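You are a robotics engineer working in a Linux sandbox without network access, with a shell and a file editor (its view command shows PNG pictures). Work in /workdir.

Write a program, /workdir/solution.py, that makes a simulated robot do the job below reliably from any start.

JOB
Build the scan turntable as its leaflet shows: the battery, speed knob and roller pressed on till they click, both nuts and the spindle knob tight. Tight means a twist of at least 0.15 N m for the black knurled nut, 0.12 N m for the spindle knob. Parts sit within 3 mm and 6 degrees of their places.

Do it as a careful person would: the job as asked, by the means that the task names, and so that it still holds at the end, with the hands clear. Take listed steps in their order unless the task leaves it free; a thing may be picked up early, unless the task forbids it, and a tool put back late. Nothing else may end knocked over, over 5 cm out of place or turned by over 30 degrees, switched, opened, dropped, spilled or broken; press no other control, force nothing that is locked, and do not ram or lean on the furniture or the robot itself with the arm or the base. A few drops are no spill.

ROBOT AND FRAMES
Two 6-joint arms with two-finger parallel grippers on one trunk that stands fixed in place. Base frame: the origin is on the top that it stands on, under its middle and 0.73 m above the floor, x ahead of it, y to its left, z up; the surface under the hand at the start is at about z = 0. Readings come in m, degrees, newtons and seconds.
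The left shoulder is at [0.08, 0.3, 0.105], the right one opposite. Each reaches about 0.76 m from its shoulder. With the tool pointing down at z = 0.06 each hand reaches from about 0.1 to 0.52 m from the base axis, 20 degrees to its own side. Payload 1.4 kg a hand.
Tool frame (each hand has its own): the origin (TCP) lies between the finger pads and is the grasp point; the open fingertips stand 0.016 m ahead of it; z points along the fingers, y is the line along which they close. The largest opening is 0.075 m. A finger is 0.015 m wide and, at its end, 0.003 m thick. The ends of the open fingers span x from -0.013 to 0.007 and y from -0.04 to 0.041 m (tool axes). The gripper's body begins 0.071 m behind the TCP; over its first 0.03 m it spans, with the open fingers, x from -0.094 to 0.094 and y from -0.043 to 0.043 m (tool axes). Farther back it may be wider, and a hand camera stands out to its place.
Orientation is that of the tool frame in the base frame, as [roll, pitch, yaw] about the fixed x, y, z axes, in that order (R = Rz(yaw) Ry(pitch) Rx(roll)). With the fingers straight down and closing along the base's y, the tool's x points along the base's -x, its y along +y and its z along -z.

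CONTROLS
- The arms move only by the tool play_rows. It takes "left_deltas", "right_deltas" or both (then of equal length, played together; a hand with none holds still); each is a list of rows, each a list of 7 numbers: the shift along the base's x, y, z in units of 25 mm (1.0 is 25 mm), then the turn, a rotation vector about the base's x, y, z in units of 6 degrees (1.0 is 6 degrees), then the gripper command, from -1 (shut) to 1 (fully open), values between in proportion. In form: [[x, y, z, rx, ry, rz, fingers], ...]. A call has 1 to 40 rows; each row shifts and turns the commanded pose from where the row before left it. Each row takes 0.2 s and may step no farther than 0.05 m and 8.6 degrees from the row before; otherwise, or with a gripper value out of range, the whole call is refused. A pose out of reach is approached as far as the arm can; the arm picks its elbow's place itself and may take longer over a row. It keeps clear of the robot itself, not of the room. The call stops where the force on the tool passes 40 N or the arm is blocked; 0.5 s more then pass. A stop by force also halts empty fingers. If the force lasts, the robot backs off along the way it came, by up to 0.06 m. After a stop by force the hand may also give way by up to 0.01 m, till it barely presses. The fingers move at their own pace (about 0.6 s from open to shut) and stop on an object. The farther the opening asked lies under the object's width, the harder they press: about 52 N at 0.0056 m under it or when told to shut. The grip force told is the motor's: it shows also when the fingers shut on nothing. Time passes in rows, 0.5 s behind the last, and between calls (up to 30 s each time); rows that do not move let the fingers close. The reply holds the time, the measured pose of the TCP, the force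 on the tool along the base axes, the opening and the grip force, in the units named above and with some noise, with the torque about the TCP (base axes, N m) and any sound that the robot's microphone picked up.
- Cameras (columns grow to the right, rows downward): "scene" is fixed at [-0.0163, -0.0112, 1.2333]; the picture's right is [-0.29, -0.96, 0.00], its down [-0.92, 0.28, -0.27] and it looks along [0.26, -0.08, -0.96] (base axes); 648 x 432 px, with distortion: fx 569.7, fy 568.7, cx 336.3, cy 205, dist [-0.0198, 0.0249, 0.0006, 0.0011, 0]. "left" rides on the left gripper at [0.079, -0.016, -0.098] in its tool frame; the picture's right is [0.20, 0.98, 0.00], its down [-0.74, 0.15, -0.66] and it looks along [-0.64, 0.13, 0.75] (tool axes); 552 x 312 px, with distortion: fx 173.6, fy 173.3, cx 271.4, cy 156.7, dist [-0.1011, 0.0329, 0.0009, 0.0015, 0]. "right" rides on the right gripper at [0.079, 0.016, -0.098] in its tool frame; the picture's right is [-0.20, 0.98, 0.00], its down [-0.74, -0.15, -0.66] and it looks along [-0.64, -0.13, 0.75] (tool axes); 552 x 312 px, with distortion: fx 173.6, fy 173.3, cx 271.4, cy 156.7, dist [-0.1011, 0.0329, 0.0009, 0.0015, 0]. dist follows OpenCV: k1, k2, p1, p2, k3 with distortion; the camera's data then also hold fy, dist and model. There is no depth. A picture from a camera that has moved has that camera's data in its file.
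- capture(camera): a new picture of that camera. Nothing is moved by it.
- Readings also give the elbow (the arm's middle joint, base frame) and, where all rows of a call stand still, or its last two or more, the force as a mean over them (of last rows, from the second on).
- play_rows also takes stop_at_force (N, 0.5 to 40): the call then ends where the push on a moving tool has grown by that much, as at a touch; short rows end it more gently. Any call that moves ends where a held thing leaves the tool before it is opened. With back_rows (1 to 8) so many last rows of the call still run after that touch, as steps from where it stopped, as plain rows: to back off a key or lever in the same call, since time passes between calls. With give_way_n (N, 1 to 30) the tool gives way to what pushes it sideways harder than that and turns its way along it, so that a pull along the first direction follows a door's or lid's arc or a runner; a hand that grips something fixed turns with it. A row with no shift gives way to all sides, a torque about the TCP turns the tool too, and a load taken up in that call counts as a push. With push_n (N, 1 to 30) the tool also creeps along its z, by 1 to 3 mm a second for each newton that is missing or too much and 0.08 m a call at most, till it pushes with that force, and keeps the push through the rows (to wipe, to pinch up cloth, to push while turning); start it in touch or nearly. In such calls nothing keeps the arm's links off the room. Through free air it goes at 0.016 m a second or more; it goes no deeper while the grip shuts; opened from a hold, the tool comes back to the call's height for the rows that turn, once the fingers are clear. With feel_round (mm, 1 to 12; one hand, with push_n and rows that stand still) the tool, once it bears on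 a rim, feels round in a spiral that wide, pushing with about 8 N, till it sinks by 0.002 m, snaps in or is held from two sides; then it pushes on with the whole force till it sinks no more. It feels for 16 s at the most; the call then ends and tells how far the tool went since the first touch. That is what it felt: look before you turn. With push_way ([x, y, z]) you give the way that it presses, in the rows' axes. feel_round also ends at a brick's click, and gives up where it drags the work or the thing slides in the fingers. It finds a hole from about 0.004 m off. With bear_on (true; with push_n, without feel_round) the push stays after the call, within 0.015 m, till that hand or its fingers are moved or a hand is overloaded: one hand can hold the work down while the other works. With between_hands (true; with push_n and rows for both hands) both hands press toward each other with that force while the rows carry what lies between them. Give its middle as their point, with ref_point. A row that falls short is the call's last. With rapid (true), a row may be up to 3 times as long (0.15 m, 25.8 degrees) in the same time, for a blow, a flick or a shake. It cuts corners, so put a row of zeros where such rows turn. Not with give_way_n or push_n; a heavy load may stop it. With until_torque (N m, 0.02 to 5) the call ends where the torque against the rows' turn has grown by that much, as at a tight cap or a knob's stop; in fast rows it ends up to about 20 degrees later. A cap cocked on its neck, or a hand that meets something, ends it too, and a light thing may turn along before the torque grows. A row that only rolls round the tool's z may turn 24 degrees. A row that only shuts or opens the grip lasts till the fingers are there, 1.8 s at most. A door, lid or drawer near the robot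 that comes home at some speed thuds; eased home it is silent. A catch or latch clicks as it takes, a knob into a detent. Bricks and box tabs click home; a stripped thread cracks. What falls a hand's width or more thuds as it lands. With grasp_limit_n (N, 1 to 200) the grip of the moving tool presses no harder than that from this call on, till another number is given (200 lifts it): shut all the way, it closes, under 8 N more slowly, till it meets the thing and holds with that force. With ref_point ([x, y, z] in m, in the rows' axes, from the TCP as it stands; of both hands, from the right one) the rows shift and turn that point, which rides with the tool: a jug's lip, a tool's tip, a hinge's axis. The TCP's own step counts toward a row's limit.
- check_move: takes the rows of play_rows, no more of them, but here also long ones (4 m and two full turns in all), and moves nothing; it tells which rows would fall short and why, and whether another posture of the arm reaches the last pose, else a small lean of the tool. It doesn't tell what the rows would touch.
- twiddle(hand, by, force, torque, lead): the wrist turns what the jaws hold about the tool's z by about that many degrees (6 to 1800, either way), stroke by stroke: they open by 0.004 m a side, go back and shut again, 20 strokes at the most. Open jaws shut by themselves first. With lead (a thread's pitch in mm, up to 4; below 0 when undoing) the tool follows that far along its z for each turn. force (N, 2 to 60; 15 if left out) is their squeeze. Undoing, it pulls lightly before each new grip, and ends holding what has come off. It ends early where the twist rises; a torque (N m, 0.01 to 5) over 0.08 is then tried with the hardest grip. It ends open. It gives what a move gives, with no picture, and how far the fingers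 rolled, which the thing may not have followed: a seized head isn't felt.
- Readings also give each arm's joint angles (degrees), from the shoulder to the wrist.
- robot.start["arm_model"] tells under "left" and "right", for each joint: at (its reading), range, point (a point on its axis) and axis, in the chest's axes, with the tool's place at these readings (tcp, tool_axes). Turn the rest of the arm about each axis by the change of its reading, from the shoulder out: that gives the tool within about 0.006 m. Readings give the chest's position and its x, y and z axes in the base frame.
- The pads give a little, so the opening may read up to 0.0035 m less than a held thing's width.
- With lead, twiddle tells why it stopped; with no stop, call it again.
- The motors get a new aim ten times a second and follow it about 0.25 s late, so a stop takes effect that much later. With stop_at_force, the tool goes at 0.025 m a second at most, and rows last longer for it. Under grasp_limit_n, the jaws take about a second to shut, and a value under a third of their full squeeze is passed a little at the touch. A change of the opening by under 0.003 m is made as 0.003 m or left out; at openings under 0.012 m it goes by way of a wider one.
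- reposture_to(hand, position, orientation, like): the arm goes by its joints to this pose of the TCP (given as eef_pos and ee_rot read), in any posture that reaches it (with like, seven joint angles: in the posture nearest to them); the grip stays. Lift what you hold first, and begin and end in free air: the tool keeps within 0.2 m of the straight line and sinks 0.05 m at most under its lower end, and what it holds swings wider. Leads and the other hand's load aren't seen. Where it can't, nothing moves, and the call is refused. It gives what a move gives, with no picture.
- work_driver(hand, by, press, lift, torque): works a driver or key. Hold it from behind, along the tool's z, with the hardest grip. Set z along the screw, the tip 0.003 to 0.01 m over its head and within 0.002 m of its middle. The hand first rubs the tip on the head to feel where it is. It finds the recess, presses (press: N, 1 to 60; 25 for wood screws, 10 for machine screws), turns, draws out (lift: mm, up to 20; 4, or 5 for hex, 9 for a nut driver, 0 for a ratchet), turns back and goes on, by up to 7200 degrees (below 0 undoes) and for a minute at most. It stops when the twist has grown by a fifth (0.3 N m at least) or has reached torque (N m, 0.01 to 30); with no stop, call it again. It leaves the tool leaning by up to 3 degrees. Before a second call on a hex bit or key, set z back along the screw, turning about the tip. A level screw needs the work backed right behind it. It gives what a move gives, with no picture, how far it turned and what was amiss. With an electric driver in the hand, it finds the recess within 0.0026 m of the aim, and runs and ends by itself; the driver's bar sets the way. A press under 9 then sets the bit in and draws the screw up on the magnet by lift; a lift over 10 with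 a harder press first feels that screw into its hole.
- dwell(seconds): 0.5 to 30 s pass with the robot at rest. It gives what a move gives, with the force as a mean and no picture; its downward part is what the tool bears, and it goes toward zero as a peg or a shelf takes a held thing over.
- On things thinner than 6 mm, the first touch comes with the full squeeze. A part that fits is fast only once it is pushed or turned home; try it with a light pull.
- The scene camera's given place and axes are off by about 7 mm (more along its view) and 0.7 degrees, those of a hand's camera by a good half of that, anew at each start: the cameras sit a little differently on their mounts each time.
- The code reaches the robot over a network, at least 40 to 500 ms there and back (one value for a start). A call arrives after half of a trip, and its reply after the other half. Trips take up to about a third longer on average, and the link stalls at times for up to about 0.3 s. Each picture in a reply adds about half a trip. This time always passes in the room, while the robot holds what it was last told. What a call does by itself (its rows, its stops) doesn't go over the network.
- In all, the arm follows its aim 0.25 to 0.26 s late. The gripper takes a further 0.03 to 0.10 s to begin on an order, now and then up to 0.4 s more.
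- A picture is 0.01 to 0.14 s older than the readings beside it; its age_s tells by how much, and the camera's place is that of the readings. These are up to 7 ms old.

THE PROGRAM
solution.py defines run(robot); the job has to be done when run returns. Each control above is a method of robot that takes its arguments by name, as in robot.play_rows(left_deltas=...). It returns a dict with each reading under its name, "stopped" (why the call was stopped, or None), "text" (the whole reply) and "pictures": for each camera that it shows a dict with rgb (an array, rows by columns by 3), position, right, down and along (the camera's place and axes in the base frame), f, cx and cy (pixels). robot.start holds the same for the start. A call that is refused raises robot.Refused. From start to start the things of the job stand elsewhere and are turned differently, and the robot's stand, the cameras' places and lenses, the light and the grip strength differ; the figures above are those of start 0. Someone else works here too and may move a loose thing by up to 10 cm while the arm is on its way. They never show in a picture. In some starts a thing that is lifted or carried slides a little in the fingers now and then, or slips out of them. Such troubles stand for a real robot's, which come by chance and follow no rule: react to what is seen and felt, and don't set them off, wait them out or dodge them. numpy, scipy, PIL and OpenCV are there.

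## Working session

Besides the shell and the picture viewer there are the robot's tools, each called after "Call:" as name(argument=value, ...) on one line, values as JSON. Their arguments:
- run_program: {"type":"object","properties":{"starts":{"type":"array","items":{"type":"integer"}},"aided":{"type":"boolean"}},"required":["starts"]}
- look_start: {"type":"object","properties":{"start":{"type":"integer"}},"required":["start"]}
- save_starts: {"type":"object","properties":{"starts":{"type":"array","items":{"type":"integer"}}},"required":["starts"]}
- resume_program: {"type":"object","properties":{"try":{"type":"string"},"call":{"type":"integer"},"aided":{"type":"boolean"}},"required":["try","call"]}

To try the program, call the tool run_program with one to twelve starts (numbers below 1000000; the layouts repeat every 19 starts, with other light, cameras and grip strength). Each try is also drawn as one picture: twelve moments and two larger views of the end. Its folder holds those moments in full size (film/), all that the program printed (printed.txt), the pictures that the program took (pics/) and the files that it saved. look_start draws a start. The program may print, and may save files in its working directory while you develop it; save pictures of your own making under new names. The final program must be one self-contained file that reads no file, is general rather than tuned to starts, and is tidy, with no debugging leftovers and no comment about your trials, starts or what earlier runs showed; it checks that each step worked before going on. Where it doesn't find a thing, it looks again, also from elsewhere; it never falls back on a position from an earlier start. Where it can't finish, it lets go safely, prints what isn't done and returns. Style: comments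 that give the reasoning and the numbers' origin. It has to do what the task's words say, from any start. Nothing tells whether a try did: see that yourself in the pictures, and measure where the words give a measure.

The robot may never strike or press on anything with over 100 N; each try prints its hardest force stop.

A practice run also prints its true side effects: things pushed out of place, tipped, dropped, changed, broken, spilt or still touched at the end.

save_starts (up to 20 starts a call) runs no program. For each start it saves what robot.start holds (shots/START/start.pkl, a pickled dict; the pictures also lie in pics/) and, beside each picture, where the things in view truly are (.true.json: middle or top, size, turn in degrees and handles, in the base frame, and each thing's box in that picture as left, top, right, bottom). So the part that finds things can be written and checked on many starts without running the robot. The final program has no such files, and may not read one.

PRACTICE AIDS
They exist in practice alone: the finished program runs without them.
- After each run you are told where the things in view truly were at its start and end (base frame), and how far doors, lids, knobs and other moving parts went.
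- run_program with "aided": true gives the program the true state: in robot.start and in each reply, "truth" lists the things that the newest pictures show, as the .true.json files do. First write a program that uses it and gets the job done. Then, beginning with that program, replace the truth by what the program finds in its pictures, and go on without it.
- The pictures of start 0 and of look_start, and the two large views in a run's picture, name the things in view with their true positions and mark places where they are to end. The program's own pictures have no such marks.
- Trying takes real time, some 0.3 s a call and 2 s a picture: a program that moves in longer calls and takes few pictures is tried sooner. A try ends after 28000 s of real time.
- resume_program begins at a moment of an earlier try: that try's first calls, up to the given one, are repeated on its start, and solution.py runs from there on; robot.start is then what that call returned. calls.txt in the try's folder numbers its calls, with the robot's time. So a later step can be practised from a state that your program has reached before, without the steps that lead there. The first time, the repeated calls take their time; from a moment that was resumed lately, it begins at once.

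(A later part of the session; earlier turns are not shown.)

```bash
cd /workdir/dev; cat src/i_plan.py src/j_hand.py
```

```text
# ---------------------------------------------------------------------------
# Choosing the arm and the grip.  A grip is a yaw and a tilt of the tool in the part's frame; the
# tilt is about the line along which the fingers close, and lets the arm reach farther.
# ---------------------------------------------------------------------------

YAWS = np.arange(0, 360, 15)
TILTS = np.array([-30, -20, -10, 0, 6, 12, 18, 24, 30, 36, 45, 54])
PINCH = np.array([1, 0, 11]) * MM  # The middle of the pads' ends, 5 mm behind the fingertips.
TIP_BALLS = 40                     # So many of the hand's balls fill the fingers' ends.
SPARE = 18 * MM                    # The fingers come down this much wider open than a part is.


def grip_pose(kind, yaw, tilt):
    rotation = about(2, yaw * DEG) @ about(1, -tilt * DEG) @ TOOL_DOWN
    return pose(kind.level * UP - rotation @ PINCH, rotation)


def headroom(kind, place):
    """The rise from a grip that brings the fingertips 12 mm above the part."""
    return carry(place, kind.hull)[:, 2].max() - carry(place, kind.level * UP[None])[0, 2] + 17 * MM


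def tool_costs(arm, terrain, tools, opening, rise, leeway=0.0):
    """How awkward each pose of the tool is; infinite where it, or the pose `rise` above it, won't do.
    A pose that was chosen before is given some `leeway`, for what a closer look has shifted."""
    low, high = arm.link.inverse(tools), arm.link.inverse(raised(tools, rise))
    room = np.minimum(arm.link.room(low), arm.link.room(high))
    # With a nearly straight elbow the arm is too soft and too vague; near 140 degrees it meets itself.
    slack = 1000 * leeway * DEG
    fine = (room > 3 * DEG - slack) & (high[..., 2] > STRAIGHT - 3 * DEG - 3 * slack)
    costs = np.full(fine.shape, np.inf)
    if fine.any():
        clear = arm.clearances(terrain, low[fine], min(opening, WIDEST))
        tips, rest = clear[:, :TIP_BALLS].min(1), clear[:, TIP_BALLS:].min(1)
        lean = np.pi - lean_of(tools[fine])
        cost = (np.exp(-tips / (3 * MM)) + 3 * np.exp(-rest / (6 * MM)) + 2 * np.exp(-room[fine] / (8 * DEG))
                + ((lean - 10 * DEG) / (22 * DEG)) ** 2 + np.exp((low[fine][:, 2] - 138 * DEG) / (5 * DEG))
                + np.exp((STRAIGHT - high[fine][:, 2]) / (10 * DEG)))
        costs[fine] = np.where((tips > -1 * MM - leeway) & (rest > 3 * MM - leeway), cost, np.inf)
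    return costs


def grip_costs(arm, terrain, kind, place, rise=None, spare=SPARE):
    """Costs of all grips (by tilt and yaw) on a part at this place."""
    tools = place @ grip_pose(kind, *np.meshgrid(YAWS, TILTS))
    return tool_costs(arm, terrain, tools, max(kind.grips.values()) + spare, rise or headroom(kind, place))


def place_costs(arm, terrain, step, place):
    costs = grip_costs(arm, terrain, step.kind, place, step.top - step.seat + 10 * MM, 8 * MM)
    if step.finish == 'screw':
        # A thread takes few strokes only if the hand has room to turn both ways.
        fine = np.isfinite(costs)
        strokes = sum(np.logical_and.accumulate([np.roll(fine, way * i, 1) for i in range(1, 6)]).sum(0) for way in (-1, 1))
        costs = np.where(strokes >= 3, costs + 8 / np.maximum(strokes, 1), np.inf)
    return costs


def carry_costs(kind, here, there):
    """Costs of taking a part between two places, by its turn on the way, the tilt and the grip's yaw."""
    allowed = np.where(np.isin(YAWS, list(kind.grips)), 0, np.inf)
    return np.array([here + allowed + np.roll(there, -i, 1) for i in range(len(YAWS))])


class Move:
    """Taking a part by a grip and turning it by `turn`: to its place, or to a `spot` on the table
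    from which a better grip or the other arm can take it there."""

    def __init__(self, arm, part, costs, spot=None, extra=0.0):
        self.arm, self.part, self.spot, self.costs = arm, part, spot, costs + extra
        self.choose()

    def choose(self):
        turn_index, *self.index = np.unravel_index(np.argmin(self.costs), self.costs.shape)
        tilt, yaw = TILTS[self.index[0]], YAWS[self.index[1]]
        self.cost, self.turn = self.costs.min(), YAWS[turn_index] * DEG
        self.grip, self.width = grip_pose(self.part.shape, yaw, tilt), self.part.shape.grips.get(yaw)

    def rule_out(self, other):
        """Drops the grip of another move, which the robot won't make."""
        if self.arm is other.arm and self.part is other.part:
            self.costs[:, other.index[0], other.index[1]] = np.inf


def plan_move(table, arms, step, variety):
    """The best next move for a step.  `variety` adds random costs, so that a retry goes another way."""
    kind, place, parts = step.kind, table.base @ table.place(step), table.parts(step.kind)
    noise = lambda: variety * RANDOM.random((len(TILTS), len(YAWS))) + variety * RANDOM.random()
    terrains = {arm: table.terrain(arm) for arm in arms}
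    ends = {arm: place_costs(arm, terrains[arm], step, place) + noise() for arm in arms}
    picks = {(arm, part): grip_costs(arm, terrains[arm], kind, part.pose) + noise() for arm in arms for part in parts}
    same = np.where(YAWS % kind.period == 0, 0, np.inf)[:, None, None]
    moves = [Move(arm, part, carry_costs(kind, costs, ends[arm]) + same) for (arm, part), costs in picks.items()]
    detour = 2.5  # What setting a part down and taking it again costs by itself.
    if min(move.cost for move in moves) > 2 + detour:
        for spot in table.bare_spots(terrains[arms[0]], kind, place[:3, 3] * [0.7, 0.7, 0])[:40:2]:
            there = {arm: grip_costs(arm, terrains[arm], kind, pose(spot)) for arm in arms}
            onward = np.array([min((carry_costs(kind, np.roll(there[arm], -i, 1), ends[arm]) + same).min() for arm in arms)
                               for i in range(len(YAWS))])
            moves += [Move(arm, part, carry_costs(kind, costs, there[arm]) + onward[:, None, None], spot, detour)
                      for (arm, part), costs in picks.items()]
    for _ in range(60):
        best = min(moves, key=lambda move: move.cost)
        if not np.isfinite(best.cost):
            break
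        if best.arm.admits(best.part.pose @ best.grip, best.width + SPARE):
            return best
        for move in moves:
            move.rule_out(best)
        for move in moves:
            move.choose()
    raise Setback(f'no grip takes the {kind.name} to its place')


# ---------------------------------------------------------------------------
# Holding, inserting and tightening a part.
# ---------------------------------------------------------------------------

class Hold:
    """A part between the fingers; `grip` is its pose in the tool frame.  Against the dark base the
    edges of dark parts mislead, so the grip is measured over the mat, at the part's `origin`."""

    def __init__(self, arm, part):
        self.arm, self.kind, self.width, self.origin = arm, part.shape, arm.opening, part.pose
        # The fingers have centred the part, and squared it if it has flat sides.
        self.grip = inverse(arm.tool) @ part.pose
        if len(self.kind.grips) < len(YAWS):
            self.grip = self.grip @ standing(0, 0, wrapped(np.arctan2(-self.grip[1, 0], self.grip[1, 1]), np.pi / 2))
        self.grip[1, 3] -= carry(self.grip, self.kind.level * UP[None])[0, 1]

    @property
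    def thing(self):
        return Thing(self.kind, self.arm.tool @ self.grip)

    @property
    def load(self):
        return carry(self.grip, self.kind.hull)

    @property
    def lost(self):
        return self.arm.opening < self.width - 4 * MM

    def sight(self, view, others, margin):
        """A fit of the part, and whether it has slid: then it must fit better so, by this margin.
        One view tells a part's lean and its distance too poorly, so these are left as they were."""
        tool, guess = self.arm.tool, self.thing.pose
        doubt = spread(np.array([1.2, 0.4, 0.7]) * MM, np.array([0.4, 0.4, 0.8]) * DEG, tool[:3, :3],
                       guess[:3, 3] - carry(tool, PINCH[None])[0])
        stayed = Fit(view, self.kind, guess, doubt, others)
        slid = search_fit(view, self.kind, guess, doubt + spread(4 * MM * UP, 0), others) if stayed.match < 0.85 else stayed
        note('held', kind=self.kind, cam=view.pose, tool=tool, w=self.arm.opening, pose=stayed.pose, slid=slid.pose, guess=guess, m0=stayed.match, match=slid.match)  # DEV
        apart = length(np.subtract(*view.project(np.array([slid.pose, stayed.pose])[:, :3, 3])))
        return (slid, True) if slid.match > stayed.match + margin and apart > 1.5 else (stayed, False)

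    def measure(self, others):
        """Measures how the part sits in the fingers now; tells whether it was recognised."""
        fit, _ = self.sight(self.arm.look(), others, 0.1)
        self.check()
        if fit.match > 0.3:
            self.grip = inverse(self.arm.tool) @ fit.pose
        return fit.match > 0.3

    def check(self):
        if self.lost:
            raise Setback(f'the {self.kind.name} slipped out')


class Insertion:
    """Brings a held part from above its place into it.

    The fits are tighter than the arm is exact, the pins have flat tops, and friction stops the arm
    from sliding under load.  So the part is set on lightly, and lifted and set on elsewhere if it
    did not go in.  `errors` are guesses of how far the part truly is from where it is reckoned; each
    miss makes some of them less likely, and the next try goes where most of the rest agree."""

    def __init__(self, table, hold, step, turn):
        self.table, self.hold, self.arm, self.step, self.turn = table, hold, hold.arm, step, turn
        self.drift = np.zeros(3)  # How far the part lands from where it is sent.
        self.push = 4.5 * self.arm.softness(hold.thing.pose[:3, 3])  # 4.5 N: enough to be sure of a touch.
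        self.arm.sounds = ''
        view = self.arm.look()
        _, self.in_doubt = hold.sight(view, [table.build], 0.2)
        self.sight_seat(view)
        # A single camera is least sure along its line of sight; one guess in four is a wild one.
        sight = unit(self.seat[:3, :3].T @ (view.eye - hold.thing.pose[:3, 3]))
        draws = RANDOM.normal(size=(3000, 4)) * RANDOM.choice([1, 1, 1, 2.2], (3000, 1))
        self.errors = 0.45 * MM * draws[:, :3] + 1.2 * MM * draws[:, 3:] * sight
        self.odds = np.full(len(draws), 1 / len(draws))

    def sight_seat(self, view):
        self.seat = self.table.sight_base(view, self.step, self.hold.thing) @ self.table.place(self.step, self.turn)
        tool = self.tool_for(np.zeros(2), self.step.seat)
        joints = self.arm.link.inverse(np.array([tool, self.tool_for(np.zeros(2), self.step.top + 5 * MM)]))
        if not np.all(self.arm.reaches(joints, 0)) or self.arm.clearances(
                self.table.terrain(self.arm), joints[0], self.arm.opening).min() < -1.5 * MM:
            raise Setback(f'the {self.hold.kind.name} cannot be fitted as it is held')

    def tool_for(self, spot, height, lean=np.zeros(3)):
        """The tool's pose that sets the part's foot this far off the seat's middle and above the table."""
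        return self.seat @ pose(np.r_[spot, height - self.step.seat] - self.drift, turn(lean)) @ inverse(self.hold.grip)

    def where(self):
        """The foot's offset from the seat's middle, and its height above the table, as reckoned."""
        return (inverse(self.seat) @ self.hold.thing.pose)[:3, 3] + self.step.seat * UP

    @property
    def height(self):
        return self.where()[2] + self.odds @ self.errors[:, 2]

    @property
    def clicked(self):
        return 'snap' in self.arm.sounds

    def peck(self, spot, depth, trust):
        """Lifts the part and lowers it at a spot.  A little swing to the side in between makes every
        joint come from the same side each time, so that the drift repeats and can be allowed for."""
        over = self.tool_for(spot, self.step.top + 8 * MM + max(0.0, self.drift[2]))
        over = raised(over, max(0.0, self.arm.sent[2, 3] - over[2, 3]))
        side = 2 * MM * self.arm.link.frames(self.arm.joints)[2][1]
        lift = raised(self.arm.sent, over[2, 3] - self.arm.sent[2, 3])
        self.arm.slide(lift, shifted(over, side), over, self.tool_for(spot, depth), step=6 * MM)
        miss = self.where() - np.r_[spot, depth]
        self.drift = np.clip(self.drift + np.multiply(trust, miss), -15 * MM, 15 * MM)
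        note('peck', spot=spot, at=self.where(), h=self.height, F=self.arm.force, up=miss[2], depth=depth, drift=self.drift)  # DEV
        self.hold.check()
        return miss

    def chances(self, spots, play):
        """For each spot and each guess, the chance that the part goes in there."""
        return 0.9 / (1 + (length(spots[..., None, :] + self.errors[:, :2]) / play) ** 4)

    def best_spot(self):
        spots = -RANDOM.choice(self.errors[:, :2], 200, p=self.odds)
        return spots[np.argmax(self.chances(spots, self.step.play + 0.3 * MM) @ self.odds)]

    def missed(self, at):
        """Most misses end on the rim, and so tell the error in height; some wedge higher or lower."""
        on_rim = np.exp(-0.5 * ((at[2] + self.errors[:, 2] - self.step.rim) / (0.6 * MM)) ** 2) + 0.03
        self.odds *= (1 - self.chances(at[:2], self.step.play)) * on_rim
        self.odds /= self.odds.sum()

    def rock(self, spot):
        """Wobbles the part under the push, to free it where it has wedged."""
        depth = self.where()[2] - self.push
        ways = [np.array([np.cos(a), np.sin(a)]) for a in np.arange(9) * np.pi / 4]
        tools = [self.tool_for(spot + 1.5 * MM * way, depth, 2 * DEG * np.array([-way[1], way[0], 0])) for way in ways]
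        self.arm.slide(*tools, self.tool_for(spot, depth))

    def sink(self, goal):
        """Lowers a part that has gone in; tells whether it came down to within 6 mm of this height.
        Fingertips that land beside it may keep it that high, and then it slides home when let go."""
        spot, rocks = self.where()[:2], 0
        for _ in range(14):
            if self.arm.held_up - self.drift[2] < 0.6 * self.push:
                self.arm.slide(self.tool_for(spot, self.where()[2] - 1.2 * self.push), step=4 * MM)
            elif self.height > goal + 1.5 * MM and rocks < 3 and not self.clicked:
                self.rock(spot)
                rocks += 1
            else:
                break
            note('sink', at=self.where(), h=self.height, F=self.arm.force, up=self.arm.held_up, rocks=rocks)  # DEV
        return self.height < goal + 6 * MM

    def press(self):
        """Presses till the catch clicks.  The catches take some 16 N; from 28 N on the fingers slide."""
        for force in 15, 20, 24, 28:
            if not self.clicked:
                self.arm.push(self.hold.thing.pose[:3, 3], force)
                note('press', at=self.where(), h=self.height, F=self.arm.force, up=self.arm.held_up, snap=self.clicked)  # DEV
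        self.arm.relax()
        return self.clicked

    def finish(self):
        if self.step.finish == 'click':
            return self.clicked or self.sink(self.step.seat + 3 * MM) and self.press()
        return self.sink(self.step.seat)

    def run(self, tries):
        """Tells whether the part went in; if not, it is left in the air."""
        step = self.step
        for _ in range(3):  # In the air, to learn the drift.
            if length(self.peck(np.zeros(2), step.top + 5 * MM, 0.8)) < 3.5 * MM:
                break
        shallow = step.finish == 'screw' or step.rim - step.seat < 6 * MM
        if shallow:
            # The part goes in by only 3 mm; to tell that, the rim is felt first, well off the middle.
            self.peck(6.5 * MM * (self.seat[:3, :3].T @ self.arm.tool[:3, 1])[:2], step.rim - self.push, (0.3, 0.3, 0))
            self.missed(self.where())
        entry, jams = 1.6 * MM if shallow else 3.5 * MM, 0
        for _ in range(tries):
            self.peck(self.best_spot(), step.rim - self.push, (0.35, 0.35, 0))
            if self.height > step.rim - entry and not self.clicked:
                self.missed(self.where())
            elif step.finish == 'screw' or self.finish():
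                return True
            elif (jams := jams + 1) == 2:
                break
        self.arm.slide(raised(self.arm.sent, self.arm.held_up + step.top + 12 * MM - self.where()[2]))
        return False


class Tightening:
    """Screws down a part that sits on its thread, by strokes about the thread's axis.  The tool
    mostly leans, so the robot's own twiddling, which turns about the tool's axis, would not do."""

    PITCH = 1 * MM
    TIGHT = 0.27  # N m: well over the 0.15 asked for, as friction adds up to 0.1 to the reading.
    PRESS = 8     # N: by its weight alone the base holds only 0.3 N m before it turns along.

    def __init__(self, table, hold, step, turn):
        self.table, self.hold, self.arm, self.step, self.turn = table, hold, hold.arm, step, turn
        self.base = table.sight_base(self.arm.look(), step, hold.thing)
        self.top, self.turned = (inverse(self.base) @ hold.thing.pose)[2, 3], 0.0
        self.angles = self.span()
        if len(self.angles) < 7:
            raise Setback(f'there is no room to turn the {hold.kind.name}')

    @property
    def place(self):
        """The part's pose on the base, sunk by its turns so far; the threads are 6 to 7 mm long."""
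        return levelled(self.table.place(self.step, self.turn), self.top - min(self.PITCH * self.turned / (2 * np.pi), 7 * MM))

    @property
    def axis(self):
        return (self.base @ self.place)[:3, 3]

    @property
    def angle(self):
        return yaw_of(inverse(self.base @ self.place) @ self.hold.thing.pose)

    def tools(self, angles):
        """The tool's poses that turn the part by these angles from how it was set on."""
        return self.base @ self.place @ standing(0, 0, angles) @ inverse(self.hold.grip)

    def sight(self):
        self.base = self.table.sight_base(self.arm.look(), self.step, Thing(self.hold.kind, self.base @ self.place))

    def span(self):
        """The angles of the longest stroke that the arm and the room allow."""
        angles = np.arange(70, -76, -5) * DEG
        fine = np.isfinite(tool_costs(self.arm, self.table.terrain(self.arm), raised(self.tools(angles), self.step.seat - self.top),
                                      self.hold.width + SPARE, 8 * MM, 1 * MM))
        middle = np.argmin(np.abs(angles))
        return angles[middle + 1 - np.logical_and.accumulate(fine[middle::-1]).sum():
                      middle + np.logical_and.accumulate(fine[middle:]).sum()]

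    def wring(self, angles, pace, **options):
        """Presses the part down and turns it through these angles; tells whether the twist ended that."""
        arm, start = self.arm, self.angle
        arm.push(self.axis, self.PRESS)
        stop = arm.attempt(arm.pressing(arm.link.inverse(self.tools(angles)), self.axis, self.PRESS), pace, **options)
        self.turned += max(0.0, start - self.angle)
        note('stroke', stop=stop, T=arm.torque[2], F=arm.force, reached=self.angle, at=(inverse(self.base @ self.table.place(self.step)) @ self.hold.thing.pose)[:3, 3], w=arm.opening)  # DEV
        if stop and 'torque' not in stop:
            raise Setback(stop)
        return bool(stop)

    def stroke(self):
        """Tells whether the part got tight.  A stop by the twist slackens the arm, so the twist is then
        measured at rest, 7 degrees farther on; it grows by 0.012 N m a degree."""
        for _ in range(6):
            ahead = self.angles[:-1][self.angles[:-1] < self.angle - 2 * DEG]
            if not len(ahead) or not self.wring(ahead, 0.8, until_torque=0.3):
                break
            self.wring(np.full(4, self.angle - 7 * DEG), 0.3)
            if self.arm.torque[2] > self.TIGHT:
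                return True
        return False

    def take_anew(self, look):
        """Lets go, turns the hand back and grips again; tells whether the part was there."""
        arm, hold, here = self.arm, self.hold, self.angle
        arm.relax()
        arm.span = hold.width + SPARE
        arm.follow([arm.goal] * 2 + [*arm.link.inverse(self.tools(np.r_[here, self.angles[self.angles > here][::-1]]))], 0.8)
        if look:
            self.sight()
            arm.slide(self.tools(self.angles[0]))
        arm.settle(PINCH, 1.5 * MM)
        arm.set_fingers(0)
        return abs(arm.opening - hold.width) < 1.5 * MM

    def run(self):
        """Tells whether the part got tight.  If not, it is not on its thread."""
        holding = self.arm.span == 0
        for count in itertools.count():
            if holding and self.stroke():
                return True
            if self.turned > 12 * 2 * np.pi or count > 200:  # The threads have about six turns.
                return False
            holding = self.take_anew(count % 5 == 4) or self.take_anew(True)
            if self.arm.opening < 8 * MM:  # No more than the bare thread.
                return False
            if not holding:
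                raise Setback(f'the fingers do not close well on the {self.hold.kind.name}')
```

```bash
cd /workdir/dev; cat src/k_job.py; cat y1.py build.py
```

```text
# ---------------------------------------------------------------------------
# The job.
# ---------------------------------------------------------------------------

OVER_PARTS = 0.085  # With the TCP this high, the fingers pass over any loose part, wherever it is.


class Job:
    def __init__(self, robot):
        self.robot, self.arms = robot, [Arm(robot, side) for side in ('left', 'right')]
        self.table, self.done = Table(self.arms), 0
        self.hold = self.thread = None  # The part that is being carried, or else screwed down.
        self.scene_error = np.eye(4)  # From where the scene camera is said to be to where it is.

    # Getting about.

    def travel(self, arm, goal):
        """Takes an arm to these joint angles, with the other one parked."""
        for other in self.arms:
            if other is not arm:
                self.park(other)
        self.cross(arm, goal)

    def cross(self, arm, goal):
        if not arm.reaches(goal, 0):
            raise Setback(f'the {arm.side} arm cannot reach there')
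        load = self.hold.load if self.hold and self.hold.arm is arm else np.zeros((0, 3))
        floor = OVER_PARTS + np.max(-load @ arm.tool[2, :3] - 0.02, initial=0)
        way, lack = arm.route(self.table.terrain(arm), goal, load, floor)
        if lack > 3 * MM: say('route lacks', round(lack * 1e3))  # DEV
        if lack > 0.02:
            raise Setback(f'the {arm.side} arm has no clear way')
        arm.bias = arm.bias * np.exp(-length(goal - arm.goal) / (45 * DEG))  # It holds only near where it was learnt.
        arm.follow(way, 0.8 if len(load) else 1.0)

    def park(self, arm):
        if length(arm.goal - PARKED) > 5 * DEG:
            self.cross(arm, PARKED)

    # Looking.

    def overlook(self):
        """A picture of the scene camera, with the arms out of its way."""
        for arm in self.arms:
            self.park(arm)
        view = View(self.robot.capture(camera='scene')['pictures']['scene'])
        view.pose = self.scene_error @ view.told
        return view

    def outlooks(self):
        """Pictures of the table by the hands, as each raised arm swings over it."""
        for arm in self.arms:
            for swing in 0, 25, 50:
                arm.follow(np.radians([swing, 0, 80, 85, 90, 0]), 1.0)
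                yield arm.look()
            arm.follow(PARKED, 1.0)

    def locate_base(self, overview):
        for view in itertools.chain([overview], self.outlooks()):
            base = find_base(self.table.scan(view, with_build=True), Assembly(self.table.fitted))
            if base is not None:
                self.table.base = base
                return
        raise Setback('the base is nowhere to be seen')

    def vantages(self, arm, target, distances, margin):
        """Postures, in random order and above all loose parts, from which a hand looks down at a point."""
        terrain = self.table.terrain(arm, [block((0, 600), (-700, 700), (0, 55))])
        postures, cameras = arm.vantages(terrain, target, distances, margin)
        return RANDOM.permutation(postures[unit(cameras[:, :3, 3] - target)[:, 2] > 0.5])

    def peer(self, target):
        """A picture of a point by the nearer hand that can see it, or None."""
        for arm in sorted(self.arms, key=lambda arm: length(arm.link.points[0] - target)):
            for joints in self.vantages(arm, target, (0.16, 0.2, 0.25), 0.015):
                if not self.table.build.hides(target[None], (arm.link.forward(joints) @ arm.mount)[:3, 3])[0]:
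                    self.travel(arm, joints)
                    return arm.look()

    def calibrate(self):
        """Has each hand look at the base from the postures that tell most about the arm's errors."""
        calibration = Calibration(self.arms, self.table.base)
        for arm in self.arms:
            seen = 0
            for _ in range(14):
                # Until the first pictures are in, the hand may be 2 cm from where it is reckoned.
                distances, margin = ((0.25, 0.29, 0.33), 0.03) if seen < 2 else ((0.18, 0.23, 0.29), 0.015)
                postures = self.vantages(arm, raised(self.table.base, 0.03)[:3, 3], distances, margin)[:60]
                self.travel(arm, max(postures, key=lambda joints: calibration.gain(arm, joints), default=PARKED))
                seen += calibration.learn(arm.look())
                self.table.base = calibration.base()
                if seen == 8:
                    break
            else:
                raise Setback(f'the {arm.side} hand does not recognise the base')

    def get_bearings(self):
        """Finds the base and the fixtures, and calibrates the arms and then the scene camera on the base."""
        view = self.overlook()
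        self.locate_base(view)
        first = self.table.base
        self.table.chart(view)
        self.calibrate()
        view, base = self.overlook(), self.table.base
        # The scene camera's given pose is off by about 7 mm and 0.7 degrees.
        fit = search_fit(view, BASE, base, spread(8 * MM, 0.7 * DEG, arm=base[:3, 3] - view.eye))
        note('scene', match=fit.match, pose=fit.pose, first=first, base=base)  # DEV
        if fit.match < 0.55 or length(np.subtract(*view.project(np.array([fit.pose, first])[:, :3, 3]))) > 4:
            raise Setback('the base was moved during calibration')
        self.scene_error = base @ inverse(fit.pose)
        view.pose = self.scene_error @ view.told
        self.table.chart(view)

    def survey(self, kind):
        """Brings the table up to date, and hunts with the hands for a part of this kind if none shows."""
        table, view = self.table, self.overlook()
        if Fit(table.scan(view, with_build=True).view, table.build.shape, table.base, spread(2 * MM, 0.5 * DEG)).match < 0.45:
            self.locate_base(view)
        table.take_stock(view)
        for target in table.hiding_places():
            if table.parts(kind):
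                return
            view = self.peer(target)
            if view:
                table.examine(view, target)
        if not table.parts(kind):
            raise Setback(f'no loose {kind.name} is to be seen')

    # Handling.

    def pick(self, move):
        arm, part, kind, table = move.arm, move.part, move.part.shape, self.table
        arm.span, rise = min(WIDEST, move.width + SPARE), headroom(kind, part.pose)
        self.travel(arm, arm.lifted(arm.link.inverse(raised(part.pose @ move.grip, rise)), OVER_PARTS))
        arm.learn()
        table.examine(arm.look(), part.pose[:3, 3])
        if part not in table.parts(kind) or part.worth < SURE:
            raise Setback(f'the {kind.name} is not where it was seen')
        if not np.isfinite(tool_costs(arm, table.terrain(arm), (part.pose @ move.grip)[None], arm.span, rise, 2 * MM)[0]):
            raise Setback(f'there is no room for this grip on the {kind.name}')
        way = [raised(part.pose @ move.grip, rise)]
        for _ in range(3):
            arm.slide(*way, raised(part.pose @ move.grip, 1 * MM))
            arm.settle(PINCH, 1.3 * MM)
            # The second view comes from another side, and so mends the first one's error in depth.
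            view = arm.look()
            fit = search_fit(view, kind, part.pose, part.doubt + spread(0.7 * MM, 0.2 * DEG), table.around(part))
            note('low', kind=kind, cam=view.pose, tool=arm.tool, w=arm.opening, pose=fit.pose, guess=part.pose, match=fit.match)  # DEV
            if fit.match < 0.4:
                raise Setback(f'the {kind.name} is not between the fingers')
            way, off, part.pose = [], length(gap(fit.pose, part.pose)[:2]), fit.pose
            if off < 2 * MM:
                break
        arm.set_fingers(0)
        # The pads give by up to 3.5 mm.
        if not -4.5 * MM < arm.opening - move.width < 2.5 * MM:
            arm.set_fingers(move.width + SPARE)
            raise Setback(f'the fingers did not close on the {kind.name}')
        self.hold = Hold(arm, part)
        table.loose.remove(part)
        arm.rise(15 * MM)
        if not self.hold.measure([table.build]):
            raise Setback(f'the {kind.name} is not in the fingers as it should be')

    def bring(self, place, height=0.0):
        """Takes the held part to this pose, or above it if the TCP is to be at this height."""
        arm = self.hold.arm
        self.travel(arm, arm.lifted(arm.link.inverse(place @ inverse(self.hold.grip)), height))
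        self.hold.check()

    def let_go(self):
        hold, arm, self.hold = self.hold, self.hold.arm, None
        clear = headroom(hold.kind, hold.thing.pose)
        arm.relax()
        arm.set_fingers(hold.width + 12 * MM)
        arm.rise(clear)

    def set_down(self, place):
        arm = self.hold.arm
        self.bring(raised(place, 20 * MM))
        arm.learn()
        self.hold.measure([self.table.build])
        arm.slide(raised(place, 2 * MM) @ inverse(self.hold.grip))
        for _ in range(4):
            if arm.held_up < 4 * MM:
                arm.slide(raised(arm.sent, -4 * MM))
        self.table.loose.append(Sighting(self.hold.kind, levelled(self.hold.thing.pose), quality=SURE))
        self.let_go()

    def insert(self, step, turn):
        hold, table = self.hold, self.table
        for attempt, tries in enumerate((8, 16)):
            if attempt:  # The part may have shifted in the fingers.
                self.bring(raised(hold.origin, 20 * MM))
                hold.measure([table.build])
            above = lambda: raised(table.base @ table.place(step, turn), step.top - step.seat + 10 * MM)
            # A first look from above all pins tells whether the base is still where it was.
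            self.bring(above(), 0.15)
            table.sight_base(hold.arm.look(), step, hold.thing)
            self.bring(above())
            hold.arm.learn()
            insertion = Insertion(table, hold, step, turn)
            if (attempt or not insertion.in_doubt) and insertion.run(tries):
                return
        raise Setback(f'the {hold.kind.name} does not go into its place')

    def inspect(self, arm, step, place):
        """Looks whether a part sits in its place: with the hand that has left it, and in doubt from elsewhere."""
        for attempt in range(3):
            top = raised(self.table.base @ place, step.kind.height)[:3, 3]
            view = self.peer(top) if attempt else arm.look()
            if not view:
                continue
            base = self.table.sight_base(view, step, Thing(step.kind, self.table.base @ place))
            others = [Thing(Assembly(self.table.fitted), base)]
            seated = Fit(view, step.kind, base @ place, spread(0.6 * MM, 1 * DEG), others)
            astray = search_fit(view, step.kind, base @ place, spread(6 * MM, 3 * DEG), others)
            note('inspect', kind=step.kind, cam=view.pose, tool=view.arm.tool, w=view.arm.opening, pose=seated.pose, off=gap(astray.pose, base @ place), match=seated.match, m1=astray.match, count=seated.count, place=place)  # DEV
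            if seated.match > max(0.45, astray.match - 0.12):
                return True
        if astray.match > 0.55:
            self.table.loose.append(Sighting(step.kind, astray.pose))
        return False

    def fit(self, step, turn):
        arm = self.hold.arm
        self.insert(step, turn)
        if step.finish == 'screw':
            self.thread, self.hold = Tightening(self.table, self.hold, step, turn), None
            return self.tighten()
        self.let_go()
        place = self.table.place(step, turn)
        if 'snap' not in arm.sounds and not self.inspect(arm, step, place):
            raise Setback(f'the {step.kind.name} does not sit in its place')
        self.table.fitted.append(Thing(step.kind, place))

    def tighten(self):
        """Screws down the part that is on its thread; after a setback the hand has to go back to it."""
        thread, hold, arm = self.thread, self.thread.hold, self.thread.arm
        if arm.span > 0:
            arm.span = hold.width + SPARE
            self.travel(arm, arm.link.inverse(raised(thread.tools(0.0), 20 * MM)))
            thread.sight()
        tight = thread.run()
        self.thread, self.hold = None, hold
        if not tight:
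            raise Setback(f'the {hold.kind.name} is not on its thread')
        self.let_go()
        self.table.fitted.append(Thing(hold.kind, self.table.place(thread.step)))

    def put_back(self):
        """Sets the held part down where it came from, or else on the nearest bare spot."""
        arm, hold = self.hold.arm, self.hold
        arm.rise(hold.kind.height + 0.03)
        terrain, origin = self.table.terrain(arm), hold.origin[:3, 3]
        spots = [origin] * int(origin[2] < 5 * MM) + self.table.bare_spots(terrain, hold.kind, origin)
        for spot in spots:
            places = standing(*spot[:2], yaw_of(hold.origin) + YAWS * DEG)
            costs = tool_costs(arm, terrain, places @ inverse(hold.grip), hold.width + 12 * MM, 0.025)
            if costs.min() < 9:
                return self.set_down(places[np.argmin(costs)])
        raise Setback(f'there is no room to set the {hold.kind.name} down')

    def recover(self):
        """Sets down what is still held, and brings the hands clear."""
        if self.hold and not self.hold.lost:
            self.put_back()
        self.hold = None
        for arm in self.arms:
            if length(arm.goal - PARKED) > 5 * DEG:
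                arm.relax()
                arm.set_fingers(max(arm.span, arm.opening + 10 * MM))
                arm.rise(0.03)
                self.park(arm)

    def persist(self, action, tries):
        """Runs an action till it gives True, with the count of the setbacks so far as its argument."""
        setbacks, tidy = 0, True
        for _ in range(tries):
            try:
                if not tidy:
                    self.recover()
                tidy = True
                if action(setbacks):
                    return
            except (Setback, self.robot.Refused) as setback:
                print(f'Trying anew: {setback}.')
                note('setback', text=str(setback), tb=traceback.format_exc())  # DEV
                setbacks, tidy = setbacks + 1, False
        raise Setback('there were too many setbacks')

    def advance(self, step, setbacks):
        """Makes one move for a step; tells whether that completed it."""
        if self.thread:
            self.tighten()
            return True
        self.survey(step.kind)
        move = plan_move(self.table, self.arms, step, 0.4 * setbacks)
        note('move', kind=step.kind, arm=move.arm.side, cost=move.cost, spot=move.spot, grip=move.grip, turn=move.turn, pose=move.part.pose)  # DEV
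        self.pick(move)
        if move.spot is None:
            self.fit(step, move.turn)
        else:
            self.set_down(pose(move.spot, about(2, move.turn)))
        return move.spot is None

    def prepare(self):
        for arm in self.arms:
            arm.follow([arm.lifted(arm.joints, 0.22), PARKED], 1.0)
        self.persist(lambda setbacks: self.get_bearings() or True, 3)

    def work(self, step):
        self.persist(lambda setbacks: self.advance(step, setbacks), 12)

    def run(self):
        try:
            self.prepare()
            for step in STEPS:
                self.work(step)
                self.done += 1
        except Setback as setback:
            print(f'Giving up: {setback}.  Not fitted:', ', '.join(step.kind.name for step in STEPS[self.done:]) + '.')
        self.persist(lambda setbacks: self.recover() or True, 3)


def run(robot):
    Job(robot).run()
TNAME={'speed controller':CONTROLLER,'battery pack':BATTERY,'can motor':MOTOR,'speed knob':SPEED_KNOB,'drive roller':ROLLER,'idler wheel':IDLER,'drum wheel':DRUM,'ball post':POST,'motor bridge':BRIDGE,'black knurled nut':NUT,'scan platter':PLATTER,'spindle knob':SPINDLE_KNOB,'marker peg':PEG}
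class DevJob(Job):
    """checkpoints, and a line of print for each step"""
    def work(s,step):
        checkpoint(s); n=len(REC.notes); c=len(REC.log)
        try: s.persist(lambda setbacks: s.advance(step, setbacks), TRIES)
        finally: print(summary(step,REC.notes[n:],len(REC.log)-c,c+BASECALL),end='; ')
    def run(s):
        if not STATE: s.prepare()
        try:
            for step in STEPS[s.done:LAST]: s.work(step); s.done+=1
        except Setback: print('GAVE UP'); return
        checkpoint(s); s.overlook()
def summary(step,N,calls,c):
    g=lambda t:[n for n in N if n['tag']==t]; o='%d %s %s p%d'%(c,step.kind.name[-4:],''.join(n['arm'][0] for n in g('move')),sum(n['depth']<step.rim for n in g('peck')))
    if g('sink') and g('sink')[-1]['rocks']: o+=' r%d'%g('sink')[-1]['rocks']
    if g('stroke'): o+=' s%d T%.2f'%(len(g('stroke')),g('stroke')[-1]['T'])
    if g('inspect'): o+=' m'+','.join('%.0f'%(i['match']*100) for i in g('inspect'))
    return o
LAST=99; TRIES=4
def run(robot):
    s=restore() if STATE else DevJob(robot); s.robot=robot
    for a in s.arms: a.robot=robot
    if not hasattr(s,'thread'):  # old checkpoint
        s.thread=None
        for a in s.arms:
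            a.command=a.motors.forward(a.aim); a.follow(a.lifted(a.joints,0.17)); P=a.motors.forward(a.joints)
            a.read(robot.reposture_to(hand=a.side,position=P[:3,3].tolist(),orientation=Rotation.from_matrix(P[:3,:3]).as_euler('xyz',degrees=True).tolist(),like=np.insert(np.degrees(a.joints),2,0).tolist())); a.take_stand(); a.command=P
    s.run()
"""build.py [extra files...] [ck file] [NAME=value] -> ../solution.py ; 'final' alone builds without the recorder and the DEV lines"""
import sys,glob,base64,zlib,re
src=''.join(open(f).read() for f in sorted(glob.glob('/workdir/dev/src/*.py')))
if sys.argv[1:]==['final']: src=''.join(l for l in src.splitlines(True) if not l.rstrip().endswith('# DEV'))
else:
    ck=[f for f in sys.argv[1:] if f.endswith('.pkl')]
    src+=''.join('\n\n'+open('/workdir/dev/'+f).read() for f in sys.argv[1:] if f.endswith('.py'))+open('/workdir/dev/rec.py').read()
    src+=''.join(a+'\n' for a in sys.argv[1:] if '=' in a)
    src+='STATE=%r\nBASECALL=%d\n'%((base64.b64encode(zlib.compress(open(ck[0],'rb').read())),int(re.findall(r'ck_(\d+)',ck[0])[0])) if ck else (None,0))
compile(src,'solution.py','exec'); open('/workdir/solution.py','w').write(src); print(len(src.splitlines()),'lines')
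```

```bash
cd /workdir/dev; cat lib.py rec.py sh.py sv.py t57.py t49.py ed.py; ls; ls ../runs | tail -20
```

```text
import os; os.environ['OMP_NUM_THREADS']='1'; os.environ['OPENBLAS_NUM_THREADS']='1'
import glob as _g, pickle, json, time, sys
for _f in sorted(_g.glob('/workdir/dev/src/*.py')): exec(compile(open(_f).read(),_f,'exec'))
from vw import load,mont,gam,zoom
np.set_printoptions(precision=2,suppress=True,linewidth=200)
def overlay(v,items,sc=3,pad=10,others=(),flip=True):
    im=cv2.resize(gam(v.rgb.astype(np.uint8)),None,fx=sc,fy=sc,interpolation=cv2.INTER_CUBIC); U=[]
    for (sh,pl),col in zip(items,itertools.cycle([(255,0,0),(0,255,255),(255,255,0)])):
        uv=v.edge_marks(sh,pl,others)[1]; U.append(uv)
        for u in uv: cv2.circle(im,tuple(((u+.5)*sc-.5).round().astype(int)),1,col,-1)
    uv=np.vstack(U)
    if len(uv) and pad is not None:
        lo=np.maximum((uv.min(0)-pad)*sc,0).astype(int); hi=((uv.max(0)+pad)*sc).astype(int); im=im[lo[1]:hi[1],lo[0]:hi[0]]
    return im[::-1,::-1] if flip else im
def rec(run):
    d=sorted(_g.glob(f'/workdir/runs/{run}*/rec.pkl'))[0]; R=pickle.load(open(d,'rb')); R['dir']=os.path.dirname(d); return R
def pic_of(R,call):
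    """picture of the given call (1-based)"""
    name,kw,r,_=R['log'][call-1]; cam=kw['camera']; p=dict(r['pictures'][cam])
    files=sorted((f for f in _g.glob(R['dir']+'/pics/*_%s.png'%cam) if not os.path.basename(f).startswith('000')),key=lambda f:int(os.path.basename(f).split('_')[0]))
    later=sum(l[0]=='capture' and l[1]['camera']==cam for l in R['log'][call:])
    p['rgb']=cv2.imread(files[-1-later])[:,:,::-1]; return p
def note(*a,**k): NOTES.append((a,k))
NOTES=[]


# ===== DEV ONLY =====
import pickle, time, traceback, base64, zlib
np.set_printoptions(precision=2,suppress=True,linewidth=200)
class Recorder:
    def __init__(s,robot): s._r=robot; s.start=robot.start; s.Refused=robot.Refused; s.log=[]; s.truth=robot.start.get('truth'); s.notes=[]; s.t=0
    def __getattr__(s,name):
        f=getattr(s._r,name)
        def call(**kw):
            t0=time.time()
            try: r=f(**kw)
            except s.Refused as e: s.log.append((name,kw,('refused',str(e)),0)); raise
            q=dict(r); q['pictures']={k:{a:b for a,b in v.items() if a!='rgb'} for k,v in (r.get('pictures') or {}).items()}
            s.log.append((name,kw,q,time.time()-t0)); s.truth=r.get('truth') or s.truth; s.t=r.get('time_s',s.t)
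            return r
        return call
    def dump(s): pickle.dump(dict(start=s.start,log=s.log,notes=s.notes),open('rec.pkl','wb'))
REC=None
def _plain(v):
    if isinstance(v,Shape): return getattr(v,'name','base')
    if isinstance(v,(list,tuple)): return [_plain(x) for x in v]
    return v.copy() if isinstance(v,np.ndarray) else v
def note(tag,**kw): REC.notes.append(dict(tag=tag,call=len(REC.log),**{k:_plain(v) for k,v in kw.items()}))
def say(*a): print('[%d %.0f]'%(len(REC.log),REC.t),*a)
_run=run
def run(robot):
    global REC
    REC=Recorder(robot); t0=time.time()
    try: _run(REC)
    except Exception: print(' | '.join(l.strip() for l in traceback.format_exc().splitlines() if l.strip('~^ '))[-420:])
    finally: REC.dump(); print('wall %.0f calls %d sim %.0f'%(time.time()-t0,len(REC.log),REC.t))
import io
def _named(): return {id(v):k for k,v in globals().items() if isinstance(v,type) and v.__module__==Recorder.__module__ or isinstance(v,Shape) or type(v).__name__=='Step'}
def checkpoint(obj):
    names=_named()
    class P(pickle.Pickler):
        def persistent_id(s,o): return 'REC' if o is REC else names.get(id(o))
    f=io.BytesIO(); P(f,4).dump(obj); open('ck_%d.pkl'%(len(REC.log)+BASECALL),'wb').write(f.getvalue())
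def restore():
    class U(pickle.Unpickler):
        def persistent_load(s,k): return globals()[k]
    return U(io.BytesIO(zlib.decompress(base64.b64decode(STATE)))).load()
"""sh.py RUN FROM TO [tags] : notes in short"""
from lib import *
R=rec(sys.argv[1]); a,b=int(sys.argv[2]),int(sys.argv[3]); tags=sys.argv[4:]
np.set_printoptions(precision=1); mm=lambda v:np.asarray(v)*1e3
for n in R['notes']:
    t=n['tag']
    if not a<=n['call']<=b or t=='truth' or tags and t not in tags: continue
    if t=='move': o=(n['kind'],n['arm'],'%.1f'%n['cost'],n['spot'],'tilt %.0f'%(180-np.degrees(lean_of(n['grip']))),mm(n['pose'][:3,3]))
    elif t in('hover','low','held'): o=('%.2f'%n['match']+('/%.2f'%n['m0'] if 'm0' in n else ''),mm(n['pose'][:3,3]),'lean %.1f'%np.degrees(lean_of(n['pose'])))+(('d',mm(gap(n['pose'],n['guess'])[:3]),np.degrees(gap(n['pose'],n['guess'])[3:])) if 'guess' in n else ())+(('w %.1f'%mm(n['w']),) if t=='held' else ())
    elif t=='ident': o=(n['was'][-5:],'%.2f'%n['worth'],'>',n['kind'][-5:],'s%.2f m%.2f'%(n['score'],n['match']),mm(n['pose'][:3,3]),'d',mm(gap(n['pose'],n['guess'])[:3]))
    elif t=='stock': o=(' '.join('%s%.0f(%.0f,%.0f)'%(k.replace('spindle ','S').split()[-1][:3],w*100,*mm(p[:2,3])) for k,p,w in n['loose']),'clutter',' '.join('(%.0f,%.0f)'%tuple(mm(c[:2])) for c in n['clutter']))
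    elif t=='base': o=('%.2f'%n['match'],n['count'],mm(n['pose'][:3,3]),np.degrees(turn_vector(n['pose'][:3,:3])))
    elif t=='peck': o=(mm(n['spot']),mm(n['at']),'h %.1f'%mm(n['h']),n['F'])
    elif t in('sink','press'): o=(mm(n['at']),'h %.1f up %.1f'%(mm(n['h']),mm(n['up'])),n['F'],n.get('rocks',n.get('snap')))
    elif t=='stroke': o=(n['stop'] and n['stop'][:20],'T %.2f r %.0f'%(n['T'],np.degrees(n['reached'])),n['F'],mm(n['at']),'w %.1f'%mm(n['w']))
    elif t=='creep': o=('T %.2f %.0f'%(n['T'],np.degrees(n['angle'])),)
    elif t=='inspect': o=('%.2f/%.2f'%(n['match'],n['m1']),n['count'],mm(n['off'][:3]),np.degrees(n['off'][3:]))
    elif t=='scene': o=('%.2f'%n['match'],mm(n['pose'][:3,3]),mm(n['first'][:3,3]),mm(n['base'][:3,3]))
    elif t=='find_base': o=([round(float(m),2) for m,_ in n['fits']],)
    elif t=='setback': o=(n['text'],)
    else: o=({k:v for k,v in n.items() if k not in('tag','call')},)
    print(n['call'],t,*o)
"""sv.py RUN call call ... : the pictures of these calls with their fits drawn in -> v/a.png"""
from lib import *
KIND={k.name:k for k in (s.kind for s in STEPS)}; KIND['base']=BASE
def tile(R,c,half=62,sc=3,draw=True):
    v=View(pic_of(R,c)); N=[n for n in R['notes'] if n['call']==c and 'cam' in n]; items=[]
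    if not N: return cv2.resize(gam(v.rgb.astype(np.uint8))[::-1,::-1],(2*half*sc,half*sc))
    v.pose=N[0]['cam']
    for p in hand_pieces(N[0]['w']): v.blank(carry(N[0]['tool'],p),1)
    for n in N:
        if n['tag']!='base': items.insert(0,(KIND[n['kind']],n['pose']))
        else: items.append((Assembly(Thing(KIND[k],p) for k,p in n['fitted']),n['pose']))
    im=overlay(v,items,sc,None,flip=False) if draw else cv2.resize(gam(v.rgb.astype(np.uint8)),None,fx=sc,fy=sc,interpolation=cv2.INTER_CUBIC)
    u=(v.project(items[0][1][None,:3,3]+UP*.008)[0]*sc).astype(int); h=half*sc
    im=cv2.copyMakeBorder(im,h,h,h,h,0); return im[max(u[1],0):u[1]+2*h,max(u[0],0):u[0]+2*h][::-1,::-1]
if __name__=='__main__':
    R=rec(sys.argv[1]); C=sys.argv[2:]
    mont([tile(R,abs(int(c)),draw=int(c)>0) for c in C],4,labels=C)
from refit import *
import refit as rf
rf.P0.update(n_lo=(3,2),n_h=(16,.2),k_lo=(0,1.5),k_h=(15,.2),r_lo=(0,1.5),r_h=(13,.2),s_lo=(1,2),s_h=(16,.2),p_lo=(0,1),i_lo=(0,1),i_h=(12,.2),d_lo=(0,1.5),d_h=(22,.2),t_lo=(0,1.5),t_h=(22,.2),c_lo=(0,1),g_h=(10,.2),g_lo=(0,1),b_h=(20,1),m_z4=(39,.3),c_z2=(31,.3))
items=[]
for run in sys.argv[1:]:
    R=rec(run)
    for n in R['notes']:
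        if n['tag'] in('low','held','ident') and n['pose'][2,3]<.025 and n.get('m0',n['match'])>.55 and (n['tag']!='held' or lean_of(n['pose'])<3*DEG and abs(n['pose'][2,3]-.013)<.006 and n['w']<.06):
            if length(n['cam'][:3,3]-n['pose'][:3,3])>(.2 if n['kind'] in('spindle knob','platter','marker peg') else .15): continue
            v=View(pic_of(R,n['call'])); v.pose=n['cam']
            for piece in hand_pieces(n['w']): v.blank(carry(n['tool'],piece),3)
            P=levelled(n['pose'],n['pose'][2,3] if n['tag']=='held' else 0); v.pose=inverse(P)@v.pose; items.append(dict(view=v,things=[(n['kind'],np.eye(4))],hidden=[]))
import collections; print(collections.Counter(I['things'][0][0] for I in items)); d=refit(items,iters=6)
"""true grip (centre in the tool frame) along each hold"""
from lib import *
np.set_printoptions(precision=1)
exec(open('y1.py').readline()); KIND={k.name:k for k in KINDS}
for run in sys.argv[1:]:
    R=rec(run); line=''
    for n in R['notes']:
        if n['tag']=='move':
            if line: print(line)
            line='%s %d %s t%.0f'%(run[-2:],n['call'],n['kind'][-5:],180-np.degrees(lean_of(n['grip']))); first=None
        if n['tag'] in('low','held'):
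            k=KIND[n['kind']]; T=n['tool']; tr=[t for t in R['log'][n['call']-1][2].get('truth',[]) if TNAME.get(t['name']) is k]
            if not tr: line+=' | -'; continue
            t=min(tr,key=lambda t:length(np.array(t['centre'])-T[:3,3])); c=carry(inverse(T),np.array([t['centre']]))[0]*1e3
            if length(c)>40: line+=' | -'; continue
            if n['tag']=='low': first=c; continue
            if first is None: first=c
            line+=' | %s %d°'%(np.round(c-first).astype(int).tolist(),t['tilt'])
    print(line.replace(', ',','))
import glob
def _p(p): return '/workdir/dev/'+(p if p.endswith('.py') else 'src/'+p+'.py')
def sub(p,a,b,n=1):
    p=_p(p); s=open(p).read(); assert s.count(a)>=1,(p,a); open(p,'w').write(s.replace(a,b) if n==0 else s.replace(a,b,n))
def between(p,a,b,new):
    p=_p(p); s=open(p).read(); i=s.index(a); j=s.index(b,i) if b else len(s); open(p,'w').write(s[:i]+new+s[j:])
V.pkl
V2.pkl
V3.pkl
V4.pkl
aid.py
aim.py
bba.py
bfit.py
bt.py
build.py
cal17.pkl
col.py
dims.py
dims1.pkl
e1.py
e2.py
e3.py
e4.py
e5.py
ed.py
ffit.py
fke.py
fr.py
kin.py
lg.py
lib.py
mock.py
mot.py
old
rec.py
refit.py
sh.py
slack.pkl
src
src_ctx5
sv.py
t1.py
t10.py
t11.py
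t12.py
t13.py
t14.py
t15.py
t16.py
t17.py
t18.py
t19.py
t2.py
t20.py
t21.py
t22.py
t23.py
t24.py
t25.py
t26.py
t27.py
t28.py
t29.py
t3.py
t30.py
t31.py
t32.py
t33.py
t34.py
t35.py
t36.py
t37.py
t38.py
t39.py
t4.py
t40.py
t41.py
t42.pkl
t42.py
t43.py
t44.py
t45.pkl
t45.py
t46.py
t47.py
t48.py
t49.py
t5.py
t50.py
t51.py
t52.py
t53.py
t54.py
t55.py
t56.py
t57.py
t58.py
t59.py
t6.py
t60.py
t61.py
t7.py
t8.py
t9.py
tl.py
vis.py
vw.py
x1.py
x2.py
x20.py
x3.py
x4.py
x5.py
x6.py
x7.py
xl.py
y1.py
y2.py
016_start17
017_start17
018_start5
019_start1
019_start6
019_start9
021_start2
022_start2
023_start12
023_start2
023_start7
024_start12
024_start2
024_start7
025_start7
026_start7
027_start0
027_start12
027_start5
027_start8
```

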